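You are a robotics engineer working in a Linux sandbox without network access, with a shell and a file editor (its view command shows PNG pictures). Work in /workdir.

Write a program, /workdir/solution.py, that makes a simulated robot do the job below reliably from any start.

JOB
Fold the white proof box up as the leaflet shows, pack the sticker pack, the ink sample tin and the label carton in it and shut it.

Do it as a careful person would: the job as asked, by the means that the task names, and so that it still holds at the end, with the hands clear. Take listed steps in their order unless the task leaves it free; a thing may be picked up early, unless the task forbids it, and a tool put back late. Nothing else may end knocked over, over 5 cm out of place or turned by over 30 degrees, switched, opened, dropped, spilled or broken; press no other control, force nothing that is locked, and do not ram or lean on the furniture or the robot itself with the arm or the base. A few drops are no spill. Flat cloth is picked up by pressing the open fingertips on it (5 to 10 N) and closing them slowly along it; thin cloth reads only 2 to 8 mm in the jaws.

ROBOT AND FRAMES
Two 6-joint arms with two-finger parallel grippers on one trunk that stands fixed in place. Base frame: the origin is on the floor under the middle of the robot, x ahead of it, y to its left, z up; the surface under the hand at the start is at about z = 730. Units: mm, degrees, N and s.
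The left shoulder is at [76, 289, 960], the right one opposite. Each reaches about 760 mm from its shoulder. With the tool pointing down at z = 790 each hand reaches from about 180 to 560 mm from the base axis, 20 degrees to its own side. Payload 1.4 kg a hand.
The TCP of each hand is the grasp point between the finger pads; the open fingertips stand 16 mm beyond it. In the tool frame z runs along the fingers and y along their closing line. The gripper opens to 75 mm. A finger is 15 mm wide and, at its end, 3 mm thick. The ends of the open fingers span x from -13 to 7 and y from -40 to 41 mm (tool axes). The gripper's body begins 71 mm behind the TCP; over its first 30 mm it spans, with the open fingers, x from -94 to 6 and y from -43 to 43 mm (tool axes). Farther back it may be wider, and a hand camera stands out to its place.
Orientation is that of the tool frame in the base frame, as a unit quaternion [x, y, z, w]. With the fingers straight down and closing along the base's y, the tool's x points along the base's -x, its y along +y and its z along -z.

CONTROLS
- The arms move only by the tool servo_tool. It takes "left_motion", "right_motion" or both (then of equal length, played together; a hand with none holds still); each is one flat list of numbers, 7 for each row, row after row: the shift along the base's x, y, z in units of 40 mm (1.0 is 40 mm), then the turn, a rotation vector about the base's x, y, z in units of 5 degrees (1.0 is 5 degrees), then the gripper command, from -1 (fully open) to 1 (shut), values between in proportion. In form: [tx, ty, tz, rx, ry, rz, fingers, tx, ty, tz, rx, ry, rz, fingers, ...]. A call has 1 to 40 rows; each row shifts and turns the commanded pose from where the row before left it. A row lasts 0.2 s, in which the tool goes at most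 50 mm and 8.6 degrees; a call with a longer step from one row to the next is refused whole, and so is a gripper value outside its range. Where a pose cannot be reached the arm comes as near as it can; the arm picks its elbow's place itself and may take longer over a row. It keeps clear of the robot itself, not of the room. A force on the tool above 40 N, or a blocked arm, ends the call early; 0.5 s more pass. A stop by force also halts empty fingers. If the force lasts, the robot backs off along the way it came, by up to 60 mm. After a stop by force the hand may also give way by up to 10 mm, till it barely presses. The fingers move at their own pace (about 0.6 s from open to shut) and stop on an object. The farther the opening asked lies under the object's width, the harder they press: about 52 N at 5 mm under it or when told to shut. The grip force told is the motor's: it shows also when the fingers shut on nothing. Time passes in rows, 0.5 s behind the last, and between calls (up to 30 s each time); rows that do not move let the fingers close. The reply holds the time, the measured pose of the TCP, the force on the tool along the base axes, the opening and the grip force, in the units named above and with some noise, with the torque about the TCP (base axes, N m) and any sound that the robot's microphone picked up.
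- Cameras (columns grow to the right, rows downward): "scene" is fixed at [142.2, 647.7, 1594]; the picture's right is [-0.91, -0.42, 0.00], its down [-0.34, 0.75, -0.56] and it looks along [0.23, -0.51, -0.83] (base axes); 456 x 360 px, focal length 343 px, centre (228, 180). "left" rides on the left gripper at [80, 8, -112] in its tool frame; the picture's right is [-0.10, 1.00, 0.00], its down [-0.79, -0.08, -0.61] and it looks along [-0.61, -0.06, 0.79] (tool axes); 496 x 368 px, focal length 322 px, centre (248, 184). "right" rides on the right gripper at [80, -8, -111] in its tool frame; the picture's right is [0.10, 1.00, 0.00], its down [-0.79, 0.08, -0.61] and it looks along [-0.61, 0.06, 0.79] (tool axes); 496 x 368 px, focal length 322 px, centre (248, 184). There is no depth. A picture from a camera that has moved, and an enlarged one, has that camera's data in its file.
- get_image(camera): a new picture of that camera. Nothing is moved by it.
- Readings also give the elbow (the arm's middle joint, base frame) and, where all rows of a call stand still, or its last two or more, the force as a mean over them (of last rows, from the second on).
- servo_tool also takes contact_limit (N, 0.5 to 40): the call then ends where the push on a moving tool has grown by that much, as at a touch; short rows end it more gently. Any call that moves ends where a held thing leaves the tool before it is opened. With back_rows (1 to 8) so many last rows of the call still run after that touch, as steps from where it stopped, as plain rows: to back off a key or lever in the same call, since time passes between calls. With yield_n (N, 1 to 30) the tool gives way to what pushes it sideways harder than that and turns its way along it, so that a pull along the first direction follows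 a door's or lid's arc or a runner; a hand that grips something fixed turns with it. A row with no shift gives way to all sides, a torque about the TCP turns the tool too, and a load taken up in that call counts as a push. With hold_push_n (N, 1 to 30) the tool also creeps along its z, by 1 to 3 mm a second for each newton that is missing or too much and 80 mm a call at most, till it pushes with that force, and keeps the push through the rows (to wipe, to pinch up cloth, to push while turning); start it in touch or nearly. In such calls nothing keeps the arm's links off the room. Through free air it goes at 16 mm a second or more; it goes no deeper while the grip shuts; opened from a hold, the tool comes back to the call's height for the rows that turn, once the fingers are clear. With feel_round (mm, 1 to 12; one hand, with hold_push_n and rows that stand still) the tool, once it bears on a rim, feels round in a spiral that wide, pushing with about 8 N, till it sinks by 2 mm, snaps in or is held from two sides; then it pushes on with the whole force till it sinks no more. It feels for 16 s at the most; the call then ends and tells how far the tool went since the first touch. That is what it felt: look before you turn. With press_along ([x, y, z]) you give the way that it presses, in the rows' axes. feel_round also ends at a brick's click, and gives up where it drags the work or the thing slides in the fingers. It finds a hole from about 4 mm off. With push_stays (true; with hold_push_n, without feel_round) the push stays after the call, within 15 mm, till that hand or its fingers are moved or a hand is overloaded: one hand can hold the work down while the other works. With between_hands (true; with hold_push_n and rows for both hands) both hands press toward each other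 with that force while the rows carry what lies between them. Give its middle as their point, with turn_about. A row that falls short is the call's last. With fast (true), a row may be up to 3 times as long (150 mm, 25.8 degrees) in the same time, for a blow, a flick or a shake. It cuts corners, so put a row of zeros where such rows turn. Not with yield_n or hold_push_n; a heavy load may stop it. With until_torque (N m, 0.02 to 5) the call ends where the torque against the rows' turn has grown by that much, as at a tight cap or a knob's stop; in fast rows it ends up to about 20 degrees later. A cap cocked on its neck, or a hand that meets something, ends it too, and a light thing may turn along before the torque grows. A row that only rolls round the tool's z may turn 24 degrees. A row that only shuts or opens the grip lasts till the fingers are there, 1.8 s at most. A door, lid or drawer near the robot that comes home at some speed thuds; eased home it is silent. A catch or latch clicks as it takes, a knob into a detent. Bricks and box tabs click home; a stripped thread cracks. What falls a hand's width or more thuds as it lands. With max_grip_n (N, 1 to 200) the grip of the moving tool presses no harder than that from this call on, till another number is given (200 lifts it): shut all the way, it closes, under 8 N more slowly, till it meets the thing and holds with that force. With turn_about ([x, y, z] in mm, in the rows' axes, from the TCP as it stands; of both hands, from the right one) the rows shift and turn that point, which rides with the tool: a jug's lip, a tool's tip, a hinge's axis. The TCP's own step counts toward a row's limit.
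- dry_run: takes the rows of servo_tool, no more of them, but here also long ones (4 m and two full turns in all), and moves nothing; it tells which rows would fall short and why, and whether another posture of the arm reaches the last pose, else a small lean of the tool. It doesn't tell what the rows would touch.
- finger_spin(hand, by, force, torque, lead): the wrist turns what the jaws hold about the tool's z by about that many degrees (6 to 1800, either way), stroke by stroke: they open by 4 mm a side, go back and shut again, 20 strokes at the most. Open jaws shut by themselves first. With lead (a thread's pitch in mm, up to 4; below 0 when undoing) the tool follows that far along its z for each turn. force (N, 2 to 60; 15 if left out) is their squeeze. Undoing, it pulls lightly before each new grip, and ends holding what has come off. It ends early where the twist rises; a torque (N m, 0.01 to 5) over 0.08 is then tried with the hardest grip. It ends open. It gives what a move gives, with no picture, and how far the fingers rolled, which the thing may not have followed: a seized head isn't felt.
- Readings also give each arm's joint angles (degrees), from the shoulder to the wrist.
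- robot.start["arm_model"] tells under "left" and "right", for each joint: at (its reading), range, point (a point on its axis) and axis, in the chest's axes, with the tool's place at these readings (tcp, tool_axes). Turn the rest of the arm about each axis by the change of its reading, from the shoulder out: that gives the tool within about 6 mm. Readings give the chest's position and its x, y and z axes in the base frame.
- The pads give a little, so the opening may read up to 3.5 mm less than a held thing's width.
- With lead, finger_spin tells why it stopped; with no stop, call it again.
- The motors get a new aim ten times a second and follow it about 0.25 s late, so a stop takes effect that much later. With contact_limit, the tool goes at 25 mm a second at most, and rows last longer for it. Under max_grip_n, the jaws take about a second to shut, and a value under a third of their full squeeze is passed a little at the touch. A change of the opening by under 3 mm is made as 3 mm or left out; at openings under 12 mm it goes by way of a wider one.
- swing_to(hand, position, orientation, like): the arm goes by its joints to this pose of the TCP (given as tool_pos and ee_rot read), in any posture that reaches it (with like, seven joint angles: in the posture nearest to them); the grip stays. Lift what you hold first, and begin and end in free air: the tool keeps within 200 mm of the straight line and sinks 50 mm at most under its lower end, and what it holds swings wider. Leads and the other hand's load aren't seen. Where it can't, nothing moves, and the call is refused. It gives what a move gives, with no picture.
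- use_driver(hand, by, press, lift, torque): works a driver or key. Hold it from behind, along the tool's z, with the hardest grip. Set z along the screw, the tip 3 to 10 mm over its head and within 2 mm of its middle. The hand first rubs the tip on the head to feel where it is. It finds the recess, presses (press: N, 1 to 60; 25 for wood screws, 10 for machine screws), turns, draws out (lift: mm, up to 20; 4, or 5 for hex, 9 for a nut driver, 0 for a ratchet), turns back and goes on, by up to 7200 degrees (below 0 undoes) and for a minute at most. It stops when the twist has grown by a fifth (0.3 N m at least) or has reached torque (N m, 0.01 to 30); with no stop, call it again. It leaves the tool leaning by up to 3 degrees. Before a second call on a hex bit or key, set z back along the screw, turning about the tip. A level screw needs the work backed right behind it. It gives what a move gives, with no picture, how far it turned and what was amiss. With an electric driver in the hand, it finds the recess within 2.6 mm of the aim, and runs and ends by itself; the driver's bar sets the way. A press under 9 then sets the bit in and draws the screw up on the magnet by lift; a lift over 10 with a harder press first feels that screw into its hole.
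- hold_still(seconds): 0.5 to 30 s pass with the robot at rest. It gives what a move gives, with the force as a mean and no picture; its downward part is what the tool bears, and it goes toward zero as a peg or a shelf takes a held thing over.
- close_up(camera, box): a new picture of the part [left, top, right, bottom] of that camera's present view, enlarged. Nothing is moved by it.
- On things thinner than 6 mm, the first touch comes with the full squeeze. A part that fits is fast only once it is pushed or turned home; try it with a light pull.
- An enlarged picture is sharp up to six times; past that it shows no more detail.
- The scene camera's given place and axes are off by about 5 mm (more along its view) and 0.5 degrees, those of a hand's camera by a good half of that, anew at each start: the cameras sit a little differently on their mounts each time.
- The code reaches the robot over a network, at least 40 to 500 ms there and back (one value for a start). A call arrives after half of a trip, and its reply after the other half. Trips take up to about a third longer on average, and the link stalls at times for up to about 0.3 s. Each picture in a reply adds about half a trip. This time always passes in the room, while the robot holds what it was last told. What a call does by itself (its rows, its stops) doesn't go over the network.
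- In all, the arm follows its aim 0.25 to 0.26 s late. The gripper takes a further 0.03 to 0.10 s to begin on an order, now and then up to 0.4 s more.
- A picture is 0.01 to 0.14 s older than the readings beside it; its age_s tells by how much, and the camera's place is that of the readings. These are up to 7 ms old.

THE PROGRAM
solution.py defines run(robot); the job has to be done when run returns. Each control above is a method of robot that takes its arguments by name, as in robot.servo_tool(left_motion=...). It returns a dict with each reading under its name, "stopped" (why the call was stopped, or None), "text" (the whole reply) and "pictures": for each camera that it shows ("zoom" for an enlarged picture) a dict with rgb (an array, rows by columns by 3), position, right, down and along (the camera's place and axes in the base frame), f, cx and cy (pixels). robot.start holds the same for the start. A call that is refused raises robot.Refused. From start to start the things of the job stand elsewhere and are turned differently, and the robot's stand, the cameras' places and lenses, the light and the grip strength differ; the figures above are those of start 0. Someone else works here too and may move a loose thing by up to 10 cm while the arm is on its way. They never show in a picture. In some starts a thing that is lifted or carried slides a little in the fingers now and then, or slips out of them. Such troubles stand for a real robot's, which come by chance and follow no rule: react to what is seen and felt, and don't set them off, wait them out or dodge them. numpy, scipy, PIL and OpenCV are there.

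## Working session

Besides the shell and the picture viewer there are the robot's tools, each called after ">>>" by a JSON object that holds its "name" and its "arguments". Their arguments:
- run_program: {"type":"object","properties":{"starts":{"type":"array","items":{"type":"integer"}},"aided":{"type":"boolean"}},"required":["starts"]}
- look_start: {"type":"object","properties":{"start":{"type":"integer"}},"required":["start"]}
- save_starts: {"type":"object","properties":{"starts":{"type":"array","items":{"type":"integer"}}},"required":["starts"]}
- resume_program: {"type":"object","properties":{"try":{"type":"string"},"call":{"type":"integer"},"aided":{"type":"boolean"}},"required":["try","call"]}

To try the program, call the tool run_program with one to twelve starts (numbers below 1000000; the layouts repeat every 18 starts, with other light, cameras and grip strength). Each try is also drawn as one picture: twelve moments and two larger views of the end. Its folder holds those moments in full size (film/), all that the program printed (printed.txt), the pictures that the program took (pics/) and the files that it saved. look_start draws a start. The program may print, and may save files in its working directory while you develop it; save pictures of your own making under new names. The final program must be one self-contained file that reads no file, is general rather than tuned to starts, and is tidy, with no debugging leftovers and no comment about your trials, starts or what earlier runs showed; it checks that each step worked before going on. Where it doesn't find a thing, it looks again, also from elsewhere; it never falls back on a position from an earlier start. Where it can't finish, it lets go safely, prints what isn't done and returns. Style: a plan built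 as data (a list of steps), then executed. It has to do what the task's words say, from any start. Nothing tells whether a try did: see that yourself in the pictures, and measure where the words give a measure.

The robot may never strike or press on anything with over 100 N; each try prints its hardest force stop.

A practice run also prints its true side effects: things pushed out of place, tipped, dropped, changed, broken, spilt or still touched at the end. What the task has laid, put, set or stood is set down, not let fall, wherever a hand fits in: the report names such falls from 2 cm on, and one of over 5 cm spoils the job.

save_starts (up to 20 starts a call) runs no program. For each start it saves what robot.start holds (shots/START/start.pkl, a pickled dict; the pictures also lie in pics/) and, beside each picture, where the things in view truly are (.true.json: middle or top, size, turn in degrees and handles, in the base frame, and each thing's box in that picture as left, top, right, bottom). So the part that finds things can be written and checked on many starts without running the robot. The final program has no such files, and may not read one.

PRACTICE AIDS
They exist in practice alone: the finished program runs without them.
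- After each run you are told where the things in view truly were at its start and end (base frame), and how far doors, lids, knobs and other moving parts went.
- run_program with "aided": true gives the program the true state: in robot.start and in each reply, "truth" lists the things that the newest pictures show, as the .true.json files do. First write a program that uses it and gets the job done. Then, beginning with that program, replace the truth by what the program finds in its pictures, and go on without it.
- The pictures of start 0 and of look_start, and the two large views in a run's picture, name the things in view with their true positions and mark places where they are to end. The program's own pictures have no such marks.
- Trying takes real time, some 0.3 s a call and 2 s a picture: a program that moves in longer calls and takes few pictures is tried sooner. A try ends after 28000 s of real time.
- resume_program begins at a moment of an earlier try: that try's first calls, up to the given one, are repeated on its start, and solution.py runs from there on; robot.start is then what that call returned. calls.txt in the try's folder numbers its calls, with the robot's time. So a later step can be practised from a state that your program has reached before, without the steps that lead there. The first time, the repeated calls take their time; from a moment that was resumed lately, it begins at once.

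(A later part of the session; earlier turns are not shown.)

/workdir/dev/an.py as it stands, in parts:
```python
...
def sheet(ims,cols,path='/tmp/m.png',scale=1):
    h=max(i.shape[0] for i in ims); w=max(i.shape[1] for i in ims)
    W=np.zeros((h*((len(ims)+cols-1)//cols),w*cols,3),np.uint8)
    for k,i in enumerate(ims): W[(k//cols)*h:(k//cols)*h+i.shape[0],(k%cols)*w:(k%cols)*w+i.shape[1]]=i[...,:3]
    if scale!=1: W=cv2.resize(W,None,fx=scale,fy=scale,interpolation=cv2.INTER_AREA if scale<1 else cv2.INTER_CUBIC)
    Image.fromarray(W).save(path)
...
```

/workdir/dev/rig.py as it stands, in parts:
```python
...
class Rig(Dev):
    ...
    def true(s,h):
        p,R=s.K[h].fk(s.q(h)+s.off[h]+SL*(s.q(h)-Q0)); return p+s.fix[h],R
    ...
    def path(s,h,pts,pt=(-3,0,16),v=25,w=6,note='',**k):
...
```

View /tmp/m.png

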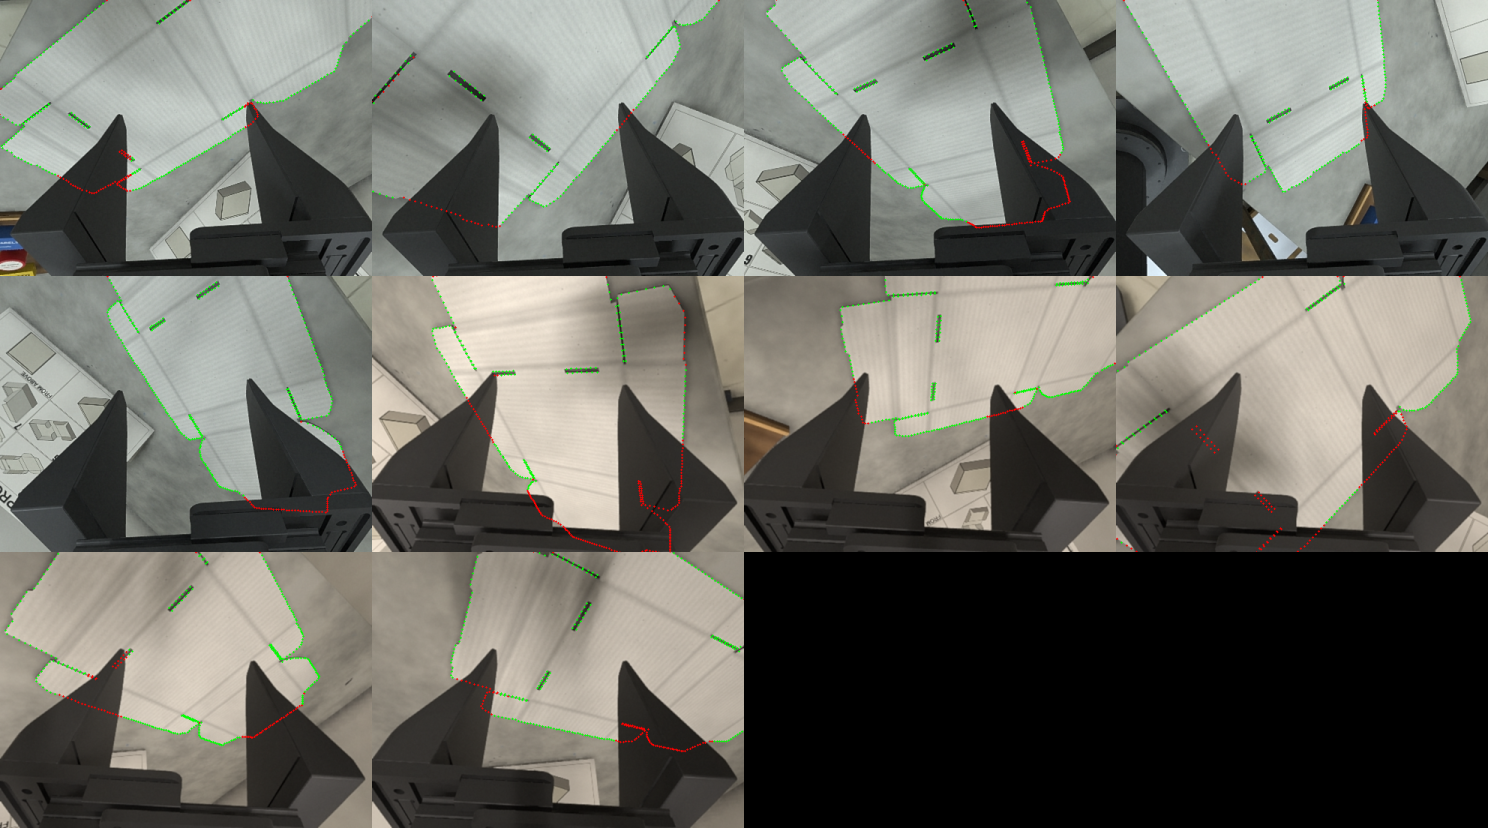

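```bash
cd /workdir; ls; ls dev runs; cat solution.py; cat dev/rig.py; cat dev/base.py
```

```text
dev
pics
runs
shots
solution.py
start0
dev:
__pycache__
an.py
base.py
cal.pkl
cal2.pkl
calfit.py
calrun.py
kin.py
mock.py
rig.py
show.py
tail.sh
vis.py

runs:
002_start10
003_start9
004_start4
005_start10
006_start11
006_start13
007_start13
008_start13
009_start13
010_start13
011_start13
012_start13
013_start9
014_start9
015_start9
import sys,os
sys.path.insert(0,'/workdir/dev')
from rig import *
def run(robot):
    d=Rig(robot,9)
    try: go(d)
    finally: d.save()
def go(d):
    Rr=rz(-10)@rv(0,11,0)@DOWN
    d.hold('left',[0,60],Rr,6)
    d.to('left',d.tip('left')+[-55,-120,-3],v=10); d.to('left',d.tip('left')+[0,0,60],note='q')
    d.to('left',[-100,120,150],tool([0,-.3,-1],[1,0,0]),1,note='q')
    d.look(); d.setbox()
    d.hold('right',[-10,-70],rz(59)@rv(0,5,0)@DOWN,20)
    d.look()
from base import *
from kin import *
from an import boxpose,rz
import os
def tool(z,y):
    z=np.array(z,float); z/=np.linalg.norm(z); y=np.array(y,float); y-=z*(y@z); y/=np.linalg.norm(y)
    return np.array([np.cross(y,z),y,z]).T
SHORT={'left side':'LS','right side':'RS','front wall':'FW','wall top':'WT','inner wall':'IW','back wall':'BW','lid':'LID','lid flap':'FL','left lid wing':'LW','right lid wing':'RW','left front ear':'LFE','right front ear':'RFE','left back ear':'LBE','right back ear':'RBE'}
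CAL={(11,'left'):(-.08,-.97,.8,5.12,.04,-1.5,21.6,-3,-10),(11,'right'):(.16,-.52,.77,.6,1.75,-1.87,4.2,5.8,-6),(13,'left'):(-.31,-.24,.63,1.0,1.06,-.8,4.4,-4.5,-4.6),(13,'right'):(-.22,-.71,.79,3.32,.68,-4.4,14.3,7.1,-8.9)}
CAL={k:v[:9] for k,v in pickle.load(open('/workdir/dev/cal2.pkl','rb')).items()}
SL=np.array([-.15,-.27,-.89,-1.1,.14,0])/50; Q0=np.array([40,20,95,55,90,0])
class Rig(Dev):
    def __init__(s,robot,start):
        super().__init__(robot)
        st=pickle.load(open(f'/workdir/shots/{start}/start.pkl','rb')); cal=pickle.load(open('/workdir/dev/cal.pkl','rb'))
        s.K={h:Kin(st,h) for h in s.cmd}; s.off={h:np.array(CAL[start,h][:6]) for h in s.cmd}
        s.fix={h:np.array(CAL[start,h][6:],float) for h in s.cmd}
        s.g={h:(-1 if s.last[h+'_gripper_width']>70 else 1-s.last[h+'_gripper_width']/37.5) for h in s.cmd}
        s.aim={h:s.true(h) for h in s.cmd}
        s.setbox()
    def setbox(s):
        s.o,s.yaw=boxpose(s.last['truth']); s.B=rz(s.yaw)
    def q(s,h): return np.array(s.last[h+'_joint angles'])[J]
    def true(s,h):
        p,R=s.K[h].fk(s.q(h)+s.off[h]+SL*(s.q(h)-Q0)); return p+s.fix[h],R
    def tip(s,h,pt=(-3,0,16)):
        p,R=s.true(h); return s.B.T@(p+R@np.array(pt)-s.o)
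    def mk(s,h,pts,v,w):
        """pts: (tip in box frame, R in box frame, grip)"""
        K=s.K[h]; q=s.q(h)+s.off[h]; p0,R0=s.aim[h]; pc,Rc=s.cmd[h]; rows=[]
        for p,R,g,n in pts:
            n=n or int(max(1,np.ceil(np.linalg.norm(p-p0)/v),np.ceil(np.linalg.norm(rvec(R@R0.T))/w)))
            for k in range(1,n+1):
                f=k/n; q,e=K.ik(p0+f*(p-p0)-s.fix[h],rv(*(f*rvec(R@R0.T)))@R0,q)
                if e>1: log('UNREACH',h,q,e); raise RuntimeError('unreach')
                a,A=K.fk(q-s.off[h]-SL*(q-s.off[h]-Q0)); rows.append(list(np.r_[(a-pc)/40,rvec(A@Rc.T)/5,g])); pc,Rc=a,A
            p0,R0=p,R
        return rows,(p0,R0),(pc,Rc)
    def conv(s,h,pts,pt):
        out=[]; R=s.aim[h][1]
        for e in pts:
            e=list(e)+[None]*(4-len(e))
            if e[1] is not None: R=s.B@e[1]
            if e[2] is not None: s.g[h]=e[2]
            out.append((s.o+s.B@np.array(e[0],float)-R@np.array(pt),R,s.g[h],e[3]))
        return out
    def path(s,h,pts,pt=(-3,0,16),v=25,w=6,note='',**k):
        rows,aim,cmd=s.mk(h,s.conv(h,pts,pt),v,w)
        for i in range(0,len(rows),40):
            r=s.r.servo_tool(**{h+'_motion':[float(x) for row in rows[i:i+40] for x in row]},**k); s.last.update(r); s.n+=1
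            extra=[l for l in r['text'].split('\n') if not l.startswith(('time','left_','right_','chest','left joints allow','right joints allow','stops so'))]
            if r['stopped'] or 'out of reach' in r['text']: break
        s.aim[h]=aim; s.cmd[h]=cmd
        if r['stopped'] or 'out of reach' in r['text'] or 'hold_push_n' in k: s.cmd[h]=s.pose(h); s.aim[h]=s.true(h)
        if 'out of reach' in r['text']: log(extra); raise RuntimeError('reach')
        if note!='q' or r['stopped']: log(s.n,h[0],note,'aim',np.array(pts[-1][0],float),'at',s.tip(h,pt),'F',s.B.T@r[h+'_contact_force'],'w',r[h+'_gripper_width'],(r['stopped'] or '')[:20],*[e[:150] for e in extra if not r['stopped']])
        return r
    def to(s,h,p,R=None,g=None,n=None,**k): return s.path(h,[(p,R,g,n)],**k)
    def look(s,c='scene',at=(0,0,20),size=300):
        if c=='scene':
            from an import proj
            p=s.scene if hasattr(s,'scene') else None
            if p is None: p=s.scene=s.pic('scene'); s.n+=1; s.rec.pop()
            X=s.o+s.B@np.array(at,float); q=proj(p,X); k=size/2*p['f']/np.linalg.norm(X-p['position'])
            s.pic('scene',[int(max(0,q[0]-k*1.27)),int(max(0,q[1]-k)),int(min(456,q[0]+k*1.27)),int(min(360,q[1]+k))])
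        else: s.pic(c)
        s.n+=1
        s.angles()
    def angles(s):
        th={t['name']:t for t in s.last['truth']}
        s.ang={v:th['white proof box '+k]['now'] for k,v in SHORT.items() if 'white proof box '+k in th}
        b=th.get('white proof box',{})
        log('    pic',len(s.rec)-1,b.get('centre'),b.get('yaw'),b.get('tilt'),' '.join(f'{k}={v:.0f}' for k,v in s.ang.items() if abs(v)>.5))

    def settle(s,h,p,pt=(-3,0,16),k=2,ax=(1,1,1)):
        p=np.array(p,float); a=p.copy()
        for i in range(k):
            e=(p-s.tip(h,pt))*ax
            if np.linalg.norm(e)<1: break
            a+=e; s.to(h,a,pt=pt,note='settle')
        return a
    def hold(s,h,p,R,F=15,pt=(-3,0,16)):
        s.to(h,[p[0],p[1],50],R,1,pt=pt,note='q'); s.to(h,[p[0],p[1],0],pt=pt,v=15,note='q'); s.to(h,[p[0],p[1],0],n=8,pt=pt,hold_push_n=F,press_along=[0,0,-1],push_stays=True)
import numpy as np, json, pickle
from scipy.spatial.transform import Rotation as Rot
np.set_printoptions(precision=1,suppress=True,linewidth=200)
LOG=open('log.txt','w')
def log(*a): print(*a,file=LOG,flush=True)
DOWN=np.diag([-1.,1,-1])
def rv(x,y,z): return Rot.from_rotvec(np.radians([x,y,z])).as_matrix()
def rvec(R): return np.degrees(Rot.from_matrix(R).as_rotvec())
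class Dev:
    def __init__(s,robot):
        s.r=robot; s.last=dict(robot.start); s.cmd={h:s.pose(h) for h in ('left','right')}; s.g={'left':-1,'right':-1}; s.n=0; s.rec=[]
    def pose(s,h): return np.array(s.last[h+'_tool_pos']),Rot.from_quat(s.last[h+'_ee_rot']).as_matrix()
    def rows(s,h,p,R,g,n):
        p0,R0=s.cmd[h]
        d=(p-p0)/40/n; w=rvec(R@R0.T)/5/n
        return list(np.tile(np.r_[d,w,g],n))
    def go(s,h,p=None,R=None,g=None,n=None,v=30,**k):
        p0,R0=s.cmd[h]
        p=p0 if p is None else np.array(p,float); R=R0 if R is None else R
        if g is not None: s.g[h]=g
        if n is None: n=int(max(1,np.ceil(np.linalg.norm(p-p0)/v),np.ceil(np.linalg.norm(rvec(R@R0.T))/7)))
        r=s.r.servo_tool(**{h+'_motion':s.rows(h,p,R,s.g[h],n)},**k)
        s.cmd[h]=(p,R); s.last.update(r); s.show(h,r); return r
    def show(s,h,r):
        p,R=s.pose(h); pc,Rc=s.cmd[h]
        extra=[l for l in r['text'].split('\n') if not l.startswith(('time','left_','right_','chest','left joints allow','right joints allow'))]
        log(h[0],'t',r.get('time'),'cmd',pc,'err',p-pc,rvec(R@Rc.T),'F',r[h+'_contact_force'],'w',r[h+'_gripper_width'],r['stopped'] or '',*extra)
    def pic(s,c,box=None):
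        r=s.r.get_image(camera=c) if box is None else s.r.close_up(camera=c,box=box)
        if 'truth' in r: s.last['truth']=r['truth']
        p=list(r['pictures'].values())[0]
        s.rec.append(dict(cam=c,box=box,pic=p,state={k:v for k,v in s.last.items() if k not in('pictures',)}))
        return p
    def save(s): pickle.dump(s.rec,open('rec.pkl','wb'))
```

```bash
cd /workdir; cat dev/kin.py dev/vis.py dev/an.py dev/mock.py dev/tail.sh dev/show.py
```

```text
import numpy as np
from scipy.spatial.transform import Rotation as Rot
def axrot(a,deg):
    t=np.radians(deg); c,s=np.cos(t),np.sin(t); x,y,z=a
    K=np.array([[0,-z,y],[z,0,-x],[-y,x,0]])
    return np.eye(3)+s*K+(1-c)*K@K
J=[0,1,3,4,5,6]
class Kin:
    def __init__(s,start,h):
        m=start['arm_model'][h]; C=np.array([0,0,960.])
        s.at=np.array(m['at'])[J]; s.lim=np.array(m['range'])[J]
        s.pt=np.array(m['point'])[J]+C; a=np.array(m['axis'])[J]; s.ax=a/np.linalg.norm(a,axis=1)[:,None]
        s.p0=np.array(m['tcp'])+C; s.R0=Rot.from_matrix(np.array(m['tool_axes']).T).as_matrix()
    def chain(s,q):
        R=np.eye(3); t=np.zeros(3); P=[];A=[]
        for i in range(6):
            P.append(R@s.pt[i]+t); A.append(R@s.ax[i])
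            Q=axrot(s.ax[i],q[i]-s.at[i]); t=t+R@(s.pt[i]-Q@s.pt[i]); R=R@Q
        return R@s.p0+t,R@s.R0,np.array(P),np.array(A)
    def fk(s,q): return s.chain(q)[:2]
    def ik(s,p,R,q=None):
        q=np.array(s.at if q is None else q,float)
        for i in range(60):
            a,B,P,A=s.chain(q)
            e=np.r_[p-a,200*Rot.from_matrix(R@B.T).as_rotvec()]
            if np.linalg.norm(e)<0.05: break
            Jm=np.r_[np.cross(A,a-P).T,200*A.T]
            d=np.degrees(np.linalg.solve(Jm.T@Jm+25*np.eye(6),Jm.T@e))
            q=q+d*min(1,20/np.abs(d).max())
            q=np.clip(q,s.lim[:,0]+2,s.lim[:,1]-2); q[2]=max(q[2],24)
        return q,np.linalg.norm(e)
import numpy as np, cv2
from scipy.spatial.transform import Rotation as Rot
HALF=[(0,-189.4),(32.3,-189.4),(34,-192.6),(65,-192.6),(66.7,-189.4),(85,-189.4),(88,-136.5),(91.4,-136.5),(91.4,-84),(93.4,-84),(93.4,-141.7),(127.8,-141.7),(138.6,-121),(138.6,-83.3),(140.1,-83.3),(140.1,83.3),(138.6,83.3),(138.6,120),(128.3,140),(93.4,140),(93.4,84),(91,84),(91,136.6),(87,136.6),(87,142),(95,144.7),(103,150.4),(113,162),(121,173.5),(128,188),(128,275.7),(87.5,291.3),(87,298.6),(82,299),(69.3,340.2),(0,340.2)]
SLOT=[(31.5,-81.3),(31.5,-76.7),(68,-76.7),(68,-81.3),(31.5,-81.3)]
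def flat_edges(step=5):
    P=[];N=[]
    for poly in (HALF,SLOT):
        poly=np.array(poly,float)
        for a,b in zip(poly[:-1],poly[1:]):
            L=np.linalg.norm(b-a)
            if L<7: continue
            n=max(1,int(L/step)); t=(b-a)/L
            for k in range(n):
                x=a+(b-a)*(k+.5)/n
                for m in (1,-1):
                    P.append([m*x[0],x[1],3]); N.append([m*t[1],-t[0],0])
    return np.array(P),np.array(N)
def camR(p):
    return Rot.from_matrix(np.array([p['right'],p['down'],p['along']]).T).as_matrix()
def pix(p,C,R,X):
    d=(X-C)@R
    return np.stack([p['cx']-.5+p['f']*d[...,0]/d[...,2],p['cy']-.5+p['f']*d[...,1]/d[...,2]],-1),d[...,2]
def samp(im,q):
    return cv2.remap(im,q[...,0].astype(np.float32),q[...,1].astype(np.float32),cv2.INTER_LINEAR,borderMode=cv2.BORDER_CONSTANT,borderValue=0)
def prep(p,hand=True):
    g=p['rgb'].astype(np.float32).min(2)
    hi=np.percentile(g,90)
    dark=(cv2.GaussianBlur(g,(0,0),1.5)<0.42*hi).astype(np.uint8)
    dark=cv2.dilate(cv2.morphologyEx(dark,cv2.MORPH_OPEN,np.ones((9,9),np.uint8)),np.ones((13,13),np.uint8))
    L=np.log(cv2.GaussianBlur(g,(0,0),.8)+10)
    gx=cv2.Sobel(L,cv2.CV_32F,1,0)/8; gy=cv2.Sobel(L,cv2.CV_32F,0,1)/8
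    ok=(1-dark).astype(np.float32); ok[:2]=0; ok[-2:]=0; ok[:,:2]=0; ok[:,-2:]=0
    return gx*ok,gy*ok,ok
def fit_cam(p,X,N,coarse=50,sig=(15,4),C=None,R=None):
    """camera pose from known edges"""
    gx,gy,ok=prep(p); C0=np.array(p['position'],float) if C is None else C; R0=camR(p) if R is None else R
    T=np.cross([0,0,1],N)
    def model(th):
        C=C0+th[:3]; R=R0@Rot.from_rotvec(np.radians(th[3:])).as_matrix()
        q,z=pix(p,C,R,X); q2,_=pix(p,C,R,X+T); t=q2-q; n=np.stack([-t[:,1],t[:,0]],1); n/=np.linalg.norm(n,axis=1)[:,None]
        q3,_=pix(p,C,R,X+N); n*=np.sign(((q3-q)*n).sum(1))[:,None]
        q[z<20]=-1000
        return q,n,C,R
    def run(th,rngs):
        for rng in rngs:
            q,n,_,_=model(th); s=np.arange(-rng,rng+.1,.5)
            Q=q[:,None]+n[:,None]*s[None,:,None]
            a,b=samp(gx,Q),samp(gy,Q); g=-(a*n[:,:1]+b*n[:,1:]); g=g-np.abs(a*n[:,1:]-b*n[:,:1])
            k=np.argmax(np.minimum(g,.05+.2*g)*(1-.3*(s/rng)**2),1); k=np.clip(k,1,len(s)-2); i=np.arange(len(k))
            gm=g[i,k]; den=2*gm-g[i,k-1]-g[i,k+1]
            off=s[k]+.25*np.clip((g[i,k+1]-g[i,k-1])/np.maximum(den,1e-6),-1,1)
            w0=np.clip((gm-.01)/.03,0,1); tgt=q+n*off[:,None]
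            for it in range(3):
                q,_,_,_=model(th); r=((tgt-q)*n).sum(1)
                Jm=np.stack([((model(th+.01*e)[0]-q)*n).sum(1)/.01 for e in np.eye(6)],1)
                w=w0/(1+(r/max(.5,rng/4))**2)**2/1.0
                Pm=np.diag([sig[0]**-2.]*3+[sig[1]**-2.]*3)
                H=Jm.T@(Jm*w[:,None])+Pm
                th=th+np.linalg.solve(H,Jm.T@(w*r)-Pm@th)
        return th,(w0*(np.abs(r)<1)).sum(),H,r,w0
    cands=[]
    if coarse:
        m=np.hypot(gx,gy)+1e-6; k=np.minimum(m,.04)/m
        bx,by=cv2.GaussianBlur(gx*k,(0,0),2.5),cv2.GaussianBlur(gy*k,(0,0),2.5)
        g=np.arange(-7,7.1,.7)
        for rz in np.arange(-6,6.1,2):
          for dz in (-10,0,10):
            for rx in g:
                th=np.array([[0,0,dz,rx,ry,rz] for ry in g])
                q0,n,_,_=model(th[len(g)//2])
                Rs=R0@Rot.from_rotvec(np.radians(th[:,3:])).as_matrix()
                d=np.einsum('nj,kji->kni',X[::2]-C0-[0,0,dz],Rs); Q=np.stack([p['cx']+p['f']*d[...,0]/d[...,2],p['cy']+p['f']*d[...,1]/d[...,2]],-1); Q[d[...,2]<20]=-100
                sc=-(samp(bx,Q)*n[::2,0]+samp(by,Q)*n[::2,1]).sum(1)
                j=sc.argmax(); cands.append((sc[j],th[j]))
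        cands.sort(key=lambda c:-c[0]); cands=[c[1] for c in cands[:4]]
    else: cands=[np.zeros(6)]
    best=max((run(th,(10,8,6,4,3,2,2)) for th in cands),key=lambda o:o[1])
    th,cnt,H,r,w0=best
    q,n,C,R=model(th); vis=samp(ok,q[:,None])[:,0]>.5
    return dict(C=C,R=R,cnt=cnt,vis=vis.sum(),H=H,q=q,r=r,w=w0,th=th)
import numpy as np, cv2, pickle, json, glob
from scipy.spatial.transform import Rotation as Rot
from PIL import Image
np.set_printoptions(precision=1,suppress=True,linewidth=200)
def rz(a): a=np.radians(a); return np.array([[np.cos(a),-np.sin(a),0],[np.sin(a),np.cos(a),0],[0,0,1]])
def proj(p,X):
    d=np.asarray(X,float)-p['position']; z=d@p['along']
    return np.stack([p['cx']+p['f']*(d@p['right'])/z,p['cy']+p['f']*(d@p['down'])/z],-1)
def rect(p,o,yaw,ur,vr,s,z=733):
    u=np.arange(ur[0],ur[1],1/s); v=np.arange(vr[0],vr[1],1/s)
    U,V=np.meshgrid(u,v,indexing='ij')
    X=np.stack([U,V,0*U],-1)@rz(yaw).T+[o[0],o[1],z]
    q=proj(p,X).astype(np.float32)-0.5
    return cv2.remap(p['rgb'],q[...,0],q[...,1],cv2.INTER_CUBIC)
def sheet(ims,cols,path='/tmp/m.png',scale=1):
    h=max(i.shape[0] for i in ims); w=max(i.shape[1] for i in ims)
    W=np.zeros((h*((len(ims)+cols-1)//cols),w*cols,3),np.uint8)
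    for k,i in enumerate(ims): W[(k//cols)*h:(k//cols)*h+i.shape[0],(k%cols)*w:(k%cols)*w+i.shape[1]]=i[...,:3]
    if scale!=1: W=cv2.resize(W,None,fx=scale,fy=scale,interpolation=cv2.INTER_AREA if scale<1 else cv2.INTER_CUBIC)
    Image.fromarray(W).save(path)
def boxpose(truth):
    th={t['name']:t for t in truth}; b=th['white proof box']
    loc={'left side':(-116.6,0),'right side':(116.6,0),'front wall':(0,-112),'back wall':(0,111.8),'inner wall':(0,-168.2),'wall top':(0,-140.2),'left front ear':(-116.5,-112.6),'right front ear':(116.5,-112.6),'left back ear':(-116.5,111.1),'right back ear':(116.5,111.1),'lid':(0,218)}
    A=[(0,0)];B=[b['centre'][:2]]
    for k,v in loc.items():
        t=th.get('white proof box '+k)
        if t and abs(t['centre'][2]-731)<1.5: A.append(v);B.append(t['centre'][:2])
    if len(A)<3: return np.r_[b['centre'][:2],730],b['yaw']
    A=np.array(A)@[1,1j];B=np.array(B)@[1,1j]; a=np.angle(((B-B.mean())*np.conj(A-A.mean())).sum()); o=B.mean()-A.mean()*np.exp(1j*a)
    return np.array([o.real,o.imag,730]),np.degrees(a)
import sys,os,pickle,json,runpy; sys.path.insert(0,'/workdir/dev')
from kin import *
s=int(sys.argv[1]); st=pickle.load(open(f'/workdir/shots/{s}/start.pkl','rb'))
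th={}
for c in ['scene','left','right']:
    for t in json.load(open(f'/workdir/shots/{s}/pics/000_{c}.true.json'))['things']: th[t['name']]=t
st['truth']=list(th.values())
class M:
    start=st
    def __init__(s):
        s.K={h:Kin(st,h) for h in('left','right')}; s.q={h:k.at for h,k in s.K.items()}; s.c={h:k.fk(k.at) for h,k in s.K.items()}; s.w={'left':75,'right':75}
    def servo_tool(s,**k):
        out=dict(stopped=None,text='',time=0)
        for h in s.K:
            for r in np.reshape(k.get(h+'_motion',[]),(-1,7)):
                assert np.linalg.norm(r[:3])*40<=50 and np.linalg.norm(r[3:6])*5<=8.6,r
                p,R=s.c[h]; s.c[h]=(p+r[:3]*40,Rot.from_rotvec(np.radians(r[3:6]*5)).as_matrix()@R); s.q[h],e=s.K[h].ik(*s.c[h],s.q[h]); s.w[h]=37.5*(1-r[6])
            q=s.q[h]; out.update({h+'_tool_pos':s.c[h][0],h+'_ee_rot':Rot.from_matrix(s.c[h][1]).as_quat(),h+'_joint angles':np.insert(q,2,0),h+'_contact_force':[0,0,0],h+'_gripper_width':s.w[h],h+'_wrist_torque':[0,0,0]})
        return out
    def get_image(s,camera): return dict(pictures={camera:st['pictures'][camera]},truth=st['truth'])
    def close_up(s,camera,box): return s.get_image(camera)
os.chdir('/tmp'); runpy.run_path('/workdir/solution.py')['run'](M()); print('mock ok')
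cd /workdir; R=$(ls -dt runs/* | head -1); echo $R; cut -c1-${W:-200} $R/log.txt | tail -n ${N:-200}; tail -n 5 $R/printed.txt | cut -c1-300; python3 dev/show.py $R $1
import sys; sys.path.insert(0,'/workdir/dev')
from an import *
import os
run=sorted(glob.glob('/workdir/runs/*'),key=os.path.getmtime)[-1] if len(sys.argv)<2 or sys.argv[1]=='-' else sys.argv[1]
rec=pickle.load(open(run+'/rec.pkl','rb'))
idx=eval(sys.argv[2]) if len(sys.argv)>2 else range(len(rec))
ims=[]
for i in idx:
    im=rec[i]['pic']['rgb'].copy(); cv2.putText(im,str(i),(4,24),0,.9,(255,255,0),2); ims.append(im)
n=len(ims); cols=3 if n<=6 else 4 if n<=16 else 5
sheet(ims,cols,scale=min(1,(1300 if n>6 else 1490)/(496*cols)))
```

View /workdir/start0/pics/000_scene.png

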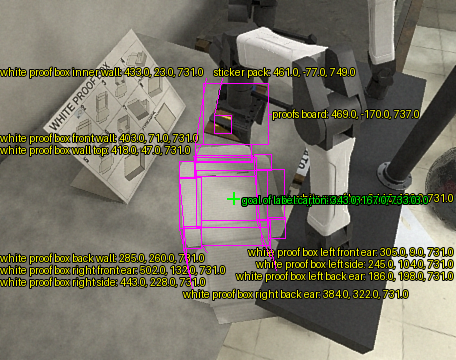

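```bash
cd /workdir; ls runs/002_start10 runs/002_start10/pics runs/015_start9 runs/015_start9/film; cat runs/015_start9/log.txt; python3 -c "
import json
t=json.load(open('shots/10/pics/000_scene.true.json'))
for x in t['things']: print(x)
print({k:v for k,v in t.items() if k!='things'})
" | cut -c1-420
```

```text
runs/002_start10:
calls.txt
film
film.png
pics
printed.txt
solution.py

runs/002_start10/pics:
000_left.json
000_left.png
000_right.json
000_right.png
000_scene.json
000_scene.png
001_zoom.json
001_zoom.png
002_zoom.json
002_zoom.png
003_zoom.json
003_zoom.png
004_zoom.json
004_zoom.png
005_zoom.json
005_zoom.png
006_zoom.json
006_zoom.png

runs/015_start9:
film
film.png
log.txt
pics
printed.txt
rec.pkl
solution.py

runs/015_start9/film:
00_0s.png
01_0s.png
02_0s.png
03_0s.png
04_0s.png
05_0s.png
06_0s.png
07_0s.png
08_0s.png
09_0s.png
10_0s.png
11_0s.png
UNREACH left [ 13.2  87.7  24.   86.   92.2 -11.3] 37.85162989894602
{'name': 'white proof box', 'centre': [382.0, 142.0, 731.0], 'size': [183.0, 173.0, 3.0], 'yaw': 3.0, 'tilt': 0, 'foot_top_z': [730.0, 733.0], 'box': [116, 204, 187, 245]}
{'name': 'sticker pack', 'centre': [514.0, -198.0, 749.0], 'size': [80.0, 50.0, 20.0], 'yaw': 161.0, 'tilt': 0, 'foot_top_z': [739.0, 759.0], 'box': [281, 165, 313, 201]}
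{'name': 'white proof box inside', 'top': [382.0, 144.0, 733.0], 'size': [156.0, 136.0], 'yaw': 3.0}
{'name': 'ink sample tin', 'centre': [476.0, -277.0, 753.0], 'size': [52.0, 52.0, 28.0], 'yaw': 158.0, 'tilt': 0, 'foot_top_z': [739.0, 767.0], 'box': [315, 192, 337, 214]}
{'name': 'label carton', 'centre': [450.0, -364.0, 752.0], 'size': [75.0, 45.0, 26.0], 'yaw': 154.0, 'tilt': 0, 'foot_top_z': [739.0, 765.0], 'box': [341, 202, 375, 237]}
{'name': 'white proof box left front ear', 'centre': [272.0, 23.0, 731.0], 'handles': [[284.0, 1.0, 731.0]], 'moves': 'turns', 'axis': [-1.0, -0.06, 0.0], 'pivot': [270.0, 52.0, 731.0], 'now': -0.0, 'shut_open': [90.0, 0.0], 'box': [179, 246, 205, 266]}
{'name': 'white proof box left side', 'centre': [265.0, 135.0, 731.0], 'moves': 'turns', 'axis': [-0.06, 1.0, 0.0], 'pivot': [290.0, 137.0, 731.0], 'now': -0.0, 'shut_open': [90.0, 0.0], 'box': [112, 234, 182, 264]}
{'name': 'white proof box front wall', 'centre': [389.0, 31.0, 731.0], 'moves': 'turns', 'axis': [-1.0, -0.06, 0.0], 'pivot': [387.0, 56.0, 731.0], 'now': -0.0, 'shut_open': [90.0, 0.0], 'box': [183, 180, 216, 249]}
{'name': 'white proof box wall top', 'centre': [390.0, 3.0, 731.0], 'moves': 'turns', 'axis': [-1.0, -0.06, 0.0], 'pivot': [390.0, 6.0, 731.0], 'now': -0.0, 'shut_open': [90.0, 0.0], 'box': [204, 181, 218, 247]}
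{'name': 'white proof box inner wall', 'centre': [392.0, -25.0, 731.0], 'handles': [[393.0, -42.0, 731.0]], 'moves': 'turns', 'axis': [-1.0, -0.06, 0.0], 'pivot': [390.0, -1.0, 731.0], 'now': -0.0, 'shut_open': [90.0, 0.0], 'box': [206, 182, 236, 249]}
{'name': 'white proof box left back ear', 'centre': [259.0, 246.0, 731.0], 'handles': [[267.0, 268.0, 731.0]], 'moves': 'turns', 'axis': [1.0, 0.06, 0.0], 'pivot': [260.0, 218.0, 731.0], 'now': 0.0, 'shut_open': [90.0, 0.0], 'box': [91, 232, 117, 253]}
{'name': 'white proof box right front ear', 'centre': [505.0, 37.0, 731.0], 'handles': [[502.0, 14.0, 731.0]], 'moves': 'turns', 'axis': [-1.0, -0.06, 0.0], 'pivot': [504.0, 67.0, 731.0], 'now': -0.0, 'shut_open': [90.0, 0.0]}
{'name': 'white proof box back wall', 'centre': [375.0, 254.0, 731.0], 'moves': 'turns', 'axis': [1.0, 0.06, 0.0], 'pivot': [376.0, 229.0, 731.0], 'now': -0.0, 'shut_open': [90.0, 0.0], 'box': [96, 209, 122, 234]}
{'name': 'white proof box right side', 'centre': [498.0, 150.0, 731.0], 'moves': 'turns', 'axis': [0.06, -1.0, 0.0], 'pivot': [473.0, 148.0, 731.0], 'now': 0.0, 'shut_open': [90.0, 0.0]}
{'name': 'white proof box right back ear', 'centre': [491.0, 261.0, 731.0], 'handles': [[486.0, 282.0, 731.0]], 'moves': 'turns', 'axis': [1.0, 0.06, 0.0], 'pivot': [494.0, 233.0, 731.0], 'now': 0.0, 'shut_open': [90.0, 0.0], 'box': [114, 150, 129, 161]}
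{'name': 'white proof box left lid wing', 'centre': [262.0, 357.0, 731.0], 'handles': [[247.0, 368.0, 731.0]], 'moves': 'turns', 'axis': [-0.06, 1.0, 0.0], 'pivot': [282.0, 355.0, 731.0], 'now': 0.0, 'shut_open': [90.0, 0.0], 'box': [54, 226, 94, 242]}
{'time_s': 0.0}
```

```bash
cd /workdir; python3 -c "
import sys; sys.path.insert(0,'dev')
from an import *
ims=[np.array(Image.open(f'runs/002_start10/pics/00{i}_zoom.png').convert('RGB')) for i in range(1,7)]
sheet(ims,3)
"; ls runs/013_start13/film runs/012_start13/film; python3 -c "
from PIL import Image
print(Image.open('/workdir/runs/012_start13/film.png').size)"
```

```text
runs/012_start13/film:
00_0s.png
01_7s.png
02_7s.png
03_13s.png
04_19s.png
05_24s.png
06_24s.png
07_30s.png
08_35s.png
09_41s.png
10_41s.png
11_42s.png
(1280, 1000)ls: cannot access 'runs/013_start13/film': No such file or directory
```

View /tmp/m.png

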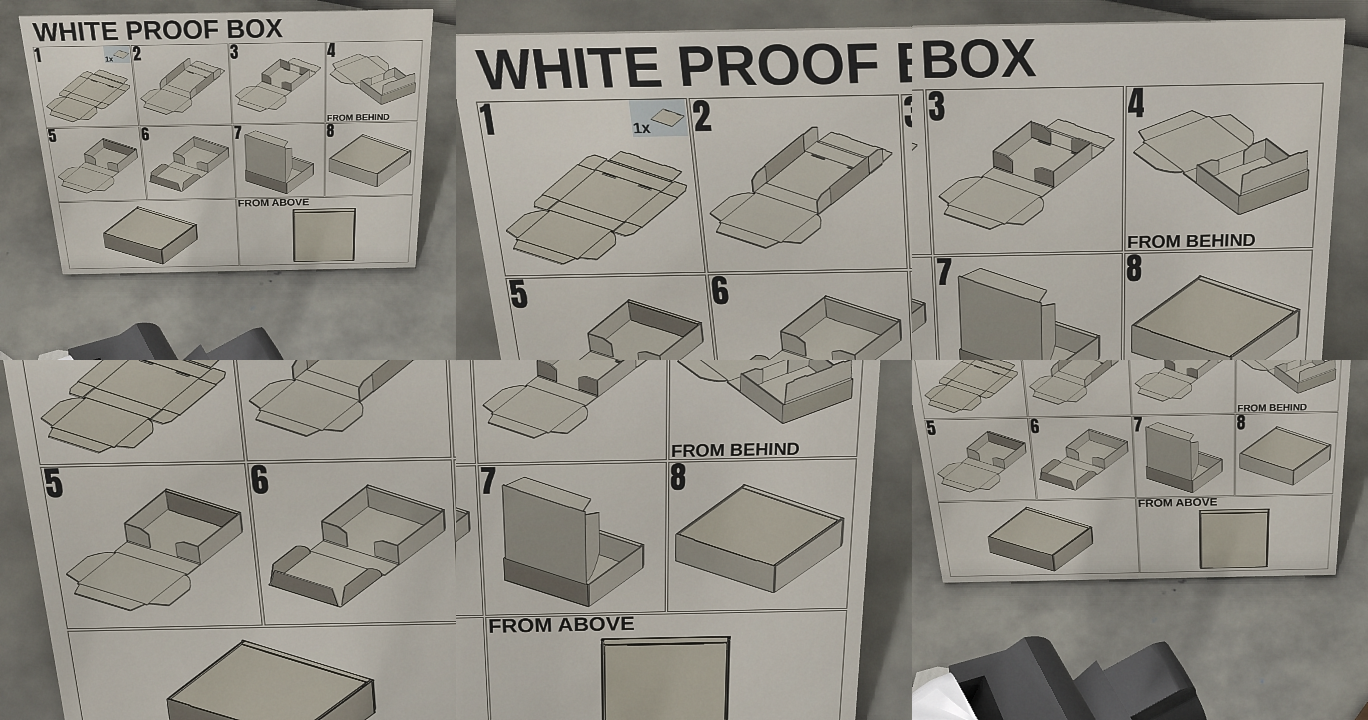

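View /workdir/runs/012_start13/film.png

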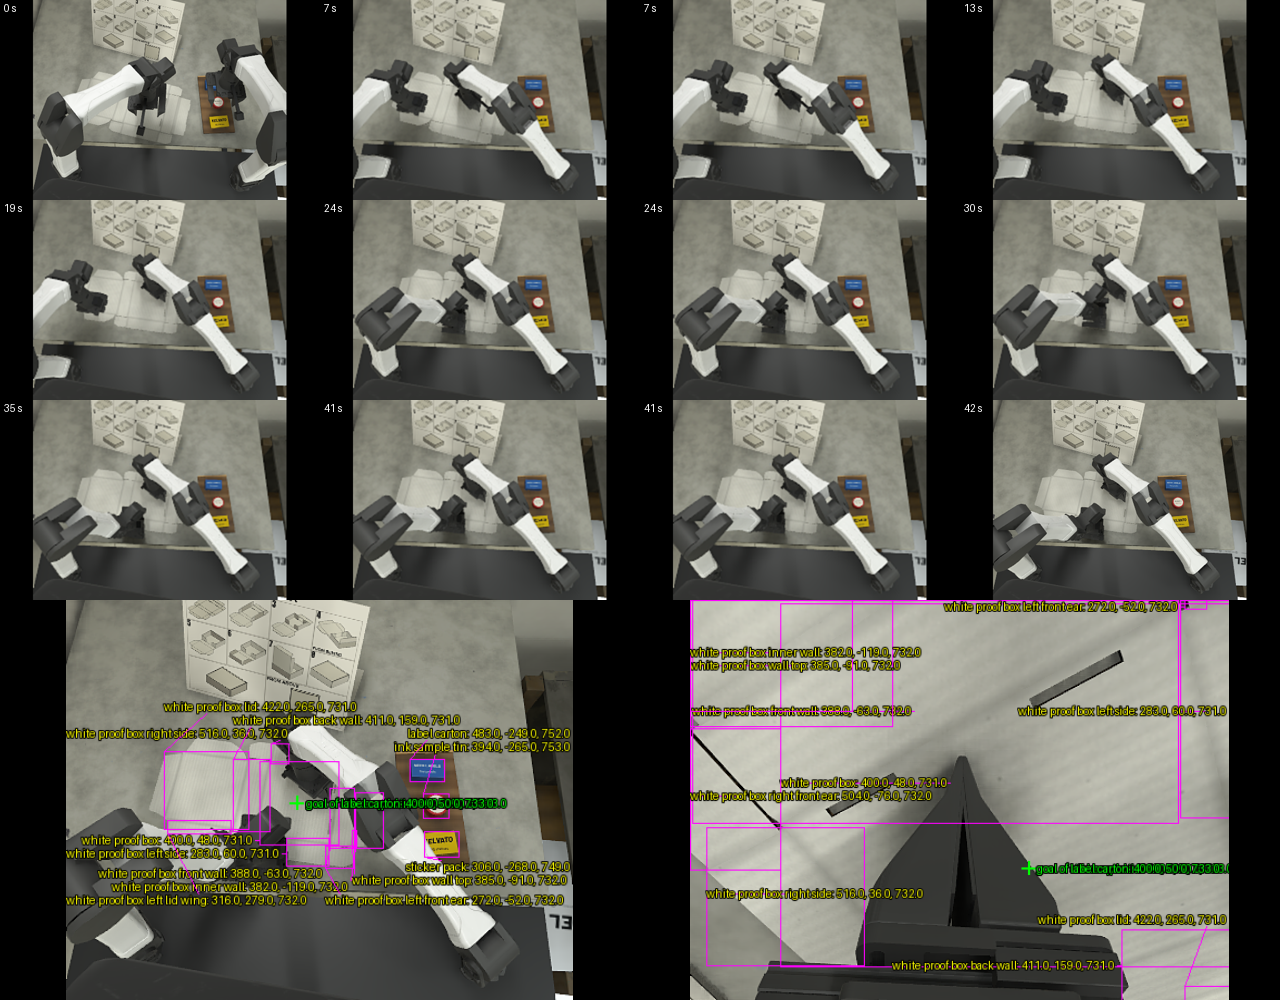

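```bash
cd /workdir; cat runs/012_start13/solution.py; cat runs/012_start13/log.txt | cut -c1-180; cat runs/012_start13/printed.txt | tail -n 30 | cut -c1-600
```

```text
import sys,os
sys.path.insert(0,'/workdir/dev')
from rig import *
def run(robot):
    d=Rig(robot,13)
    try: go(d)
    finally: d.save()
def go(d):
    Rl=tool([0,-.3,-1],[1,0,0])
    d.to('left',[-100,170,150],Rl,1,note='q')
    Rr=rz(55)@rv(0,11,0)@DOWN
    d.hold('right',[-20,-60],Rr,6)
    d.to('right',d.tip('right')+[75,0,-5],v=10); d.to('right',d.tip('right')+[0,0,30],note='q')
    d.look('right'); d.setbox()
    d.hold('right',[10,-70],Rr,25)
    pt=(-3,-37.5,16)
    for lean,push in ((.15,-115),(.4,-115)):
        R=tool([lean,-.2,-1],[1,0,0])
        d.to('left',[-150,60,60],R,-1,note='q',pt=pt); d.to('left',[-150,60,-2],note='q',pt=pt)
        d.to('left',[-135,60,0],v=3,pt=pt)
        d.to('left',[push,60,2],v=3,pt=pt)
        d.look('left'); log(d.last['right_contact_force'])
        for zz in (7,12,20):
            d.to('left',[push,60,zz],v=3,pt=pt); d.look('left')
        if d.ang['LS']>5: break
        d.to('left',[-150,60,22],note='q',pt=pt); d.look('left'); d.setbox()
    else: return
    for a in (30,50,70,90,110,130):
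        t=np.radians(a); p=np.array([-91.5-38*np.cos(t)-3,60,min(30,38*np.sin(t)-5)])
        d.to('left',p,v=8,pt=pt); d.look('left')
        d.to('left',[-140,60,max(2,p[2]-25)],v=10,note='q',pt=pt); d.look('left')
4 r  aim [-20. -60.   0.] at [-17.7 -58.3  -0.3] F [-1.8 -3.4  5.2] w 0.0 
5 r  aim [ 57.3 -58.3  -5.3] at [ 35.8 -61.8  -1. ] F [-6.2 -5.6  6.2] w 0.0 
    pic 0 [399.0, 48.0, 732.0] -6.0 0 
10 r  aim [ 10. -70.   0.] at [  8.6 -66.6  -4.3] F [-3.1 -1.7 17. ] w 0.0 
13 l  aim [-135.   60.    0.] at [-140.4   60.2    0.7] F [-2.1 -0.   0.4] w 74.9 
14 l  aim [-115.   60.    2.] at [-139.6   66.7   -0.4] F [-5.   1.4 -0.1] w 74.9 
    pic 1 [399.0, 48.0, 731.0] -6.0 0 
[-2.5, -0.7, 21.9]
16 l  aim [-115.   60.    7.] at [-139.5   66.6    0.6] F [-1.8 -1.  -1.7] w 74.9 
    pic 2 [399.0, 48.0, 731.0] -6.0 0 
18 l  aim [-115.   60.   12.] at [-125.    62.9    8. ] F [-0.6  0.  -1.4] w 74.9 
    pic 3 [399.0, 48.0, 731.0] -6.0 0 
20 l  aim [-115.   60.   20.] at [-119.6   60.1   15.9] F [ 0.   0.  -1.8] w 74.9 
    pic 4 [399.0, 48.0, 731.0] -6.0 0 
    pic 5 [399.0, 48.0, 731.0] -6.0 0 
26 l  aim [-135.   60.    0.] at [-140.4   60.1    1.3] F [-0.4  1.2  2.8] w 74.9 
27 l  aim [-115.   60.    2.] at [-138.1   64.7   -0.1] F [-6.9  0.2  6.9] w 74.9 
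    pic 6 [399.0, 48.0, 731.0] -6.0 0 
[-1.4, 0.4, 22.4]
29 l  aim [-115.   60.    7.] at [-138.2   65.5    0.4] F [-4.1  0.6  1.7] w 74.9 
    pic 7 [400.0, 48.0, 731.0] -6.0 0 
31 l  aim [-115.   60.   12.] at [-137.4   65.6    2. ] F [-3.3  0.2 -1.9] w 74.9 
    pic 8 [400.0, 48.0, 731.0] -6.0 0 
33 l  aim [-115.   60.   20.] at [-121.8   61.7   14.9] F [-0.4 -0.2 -2. ] w 74.9 
    pic 9 [400.0, 48.0, 731.0] -6.0 0 
    pic 10 [400.0, 48.0, 731.0] -6.0 0 
```

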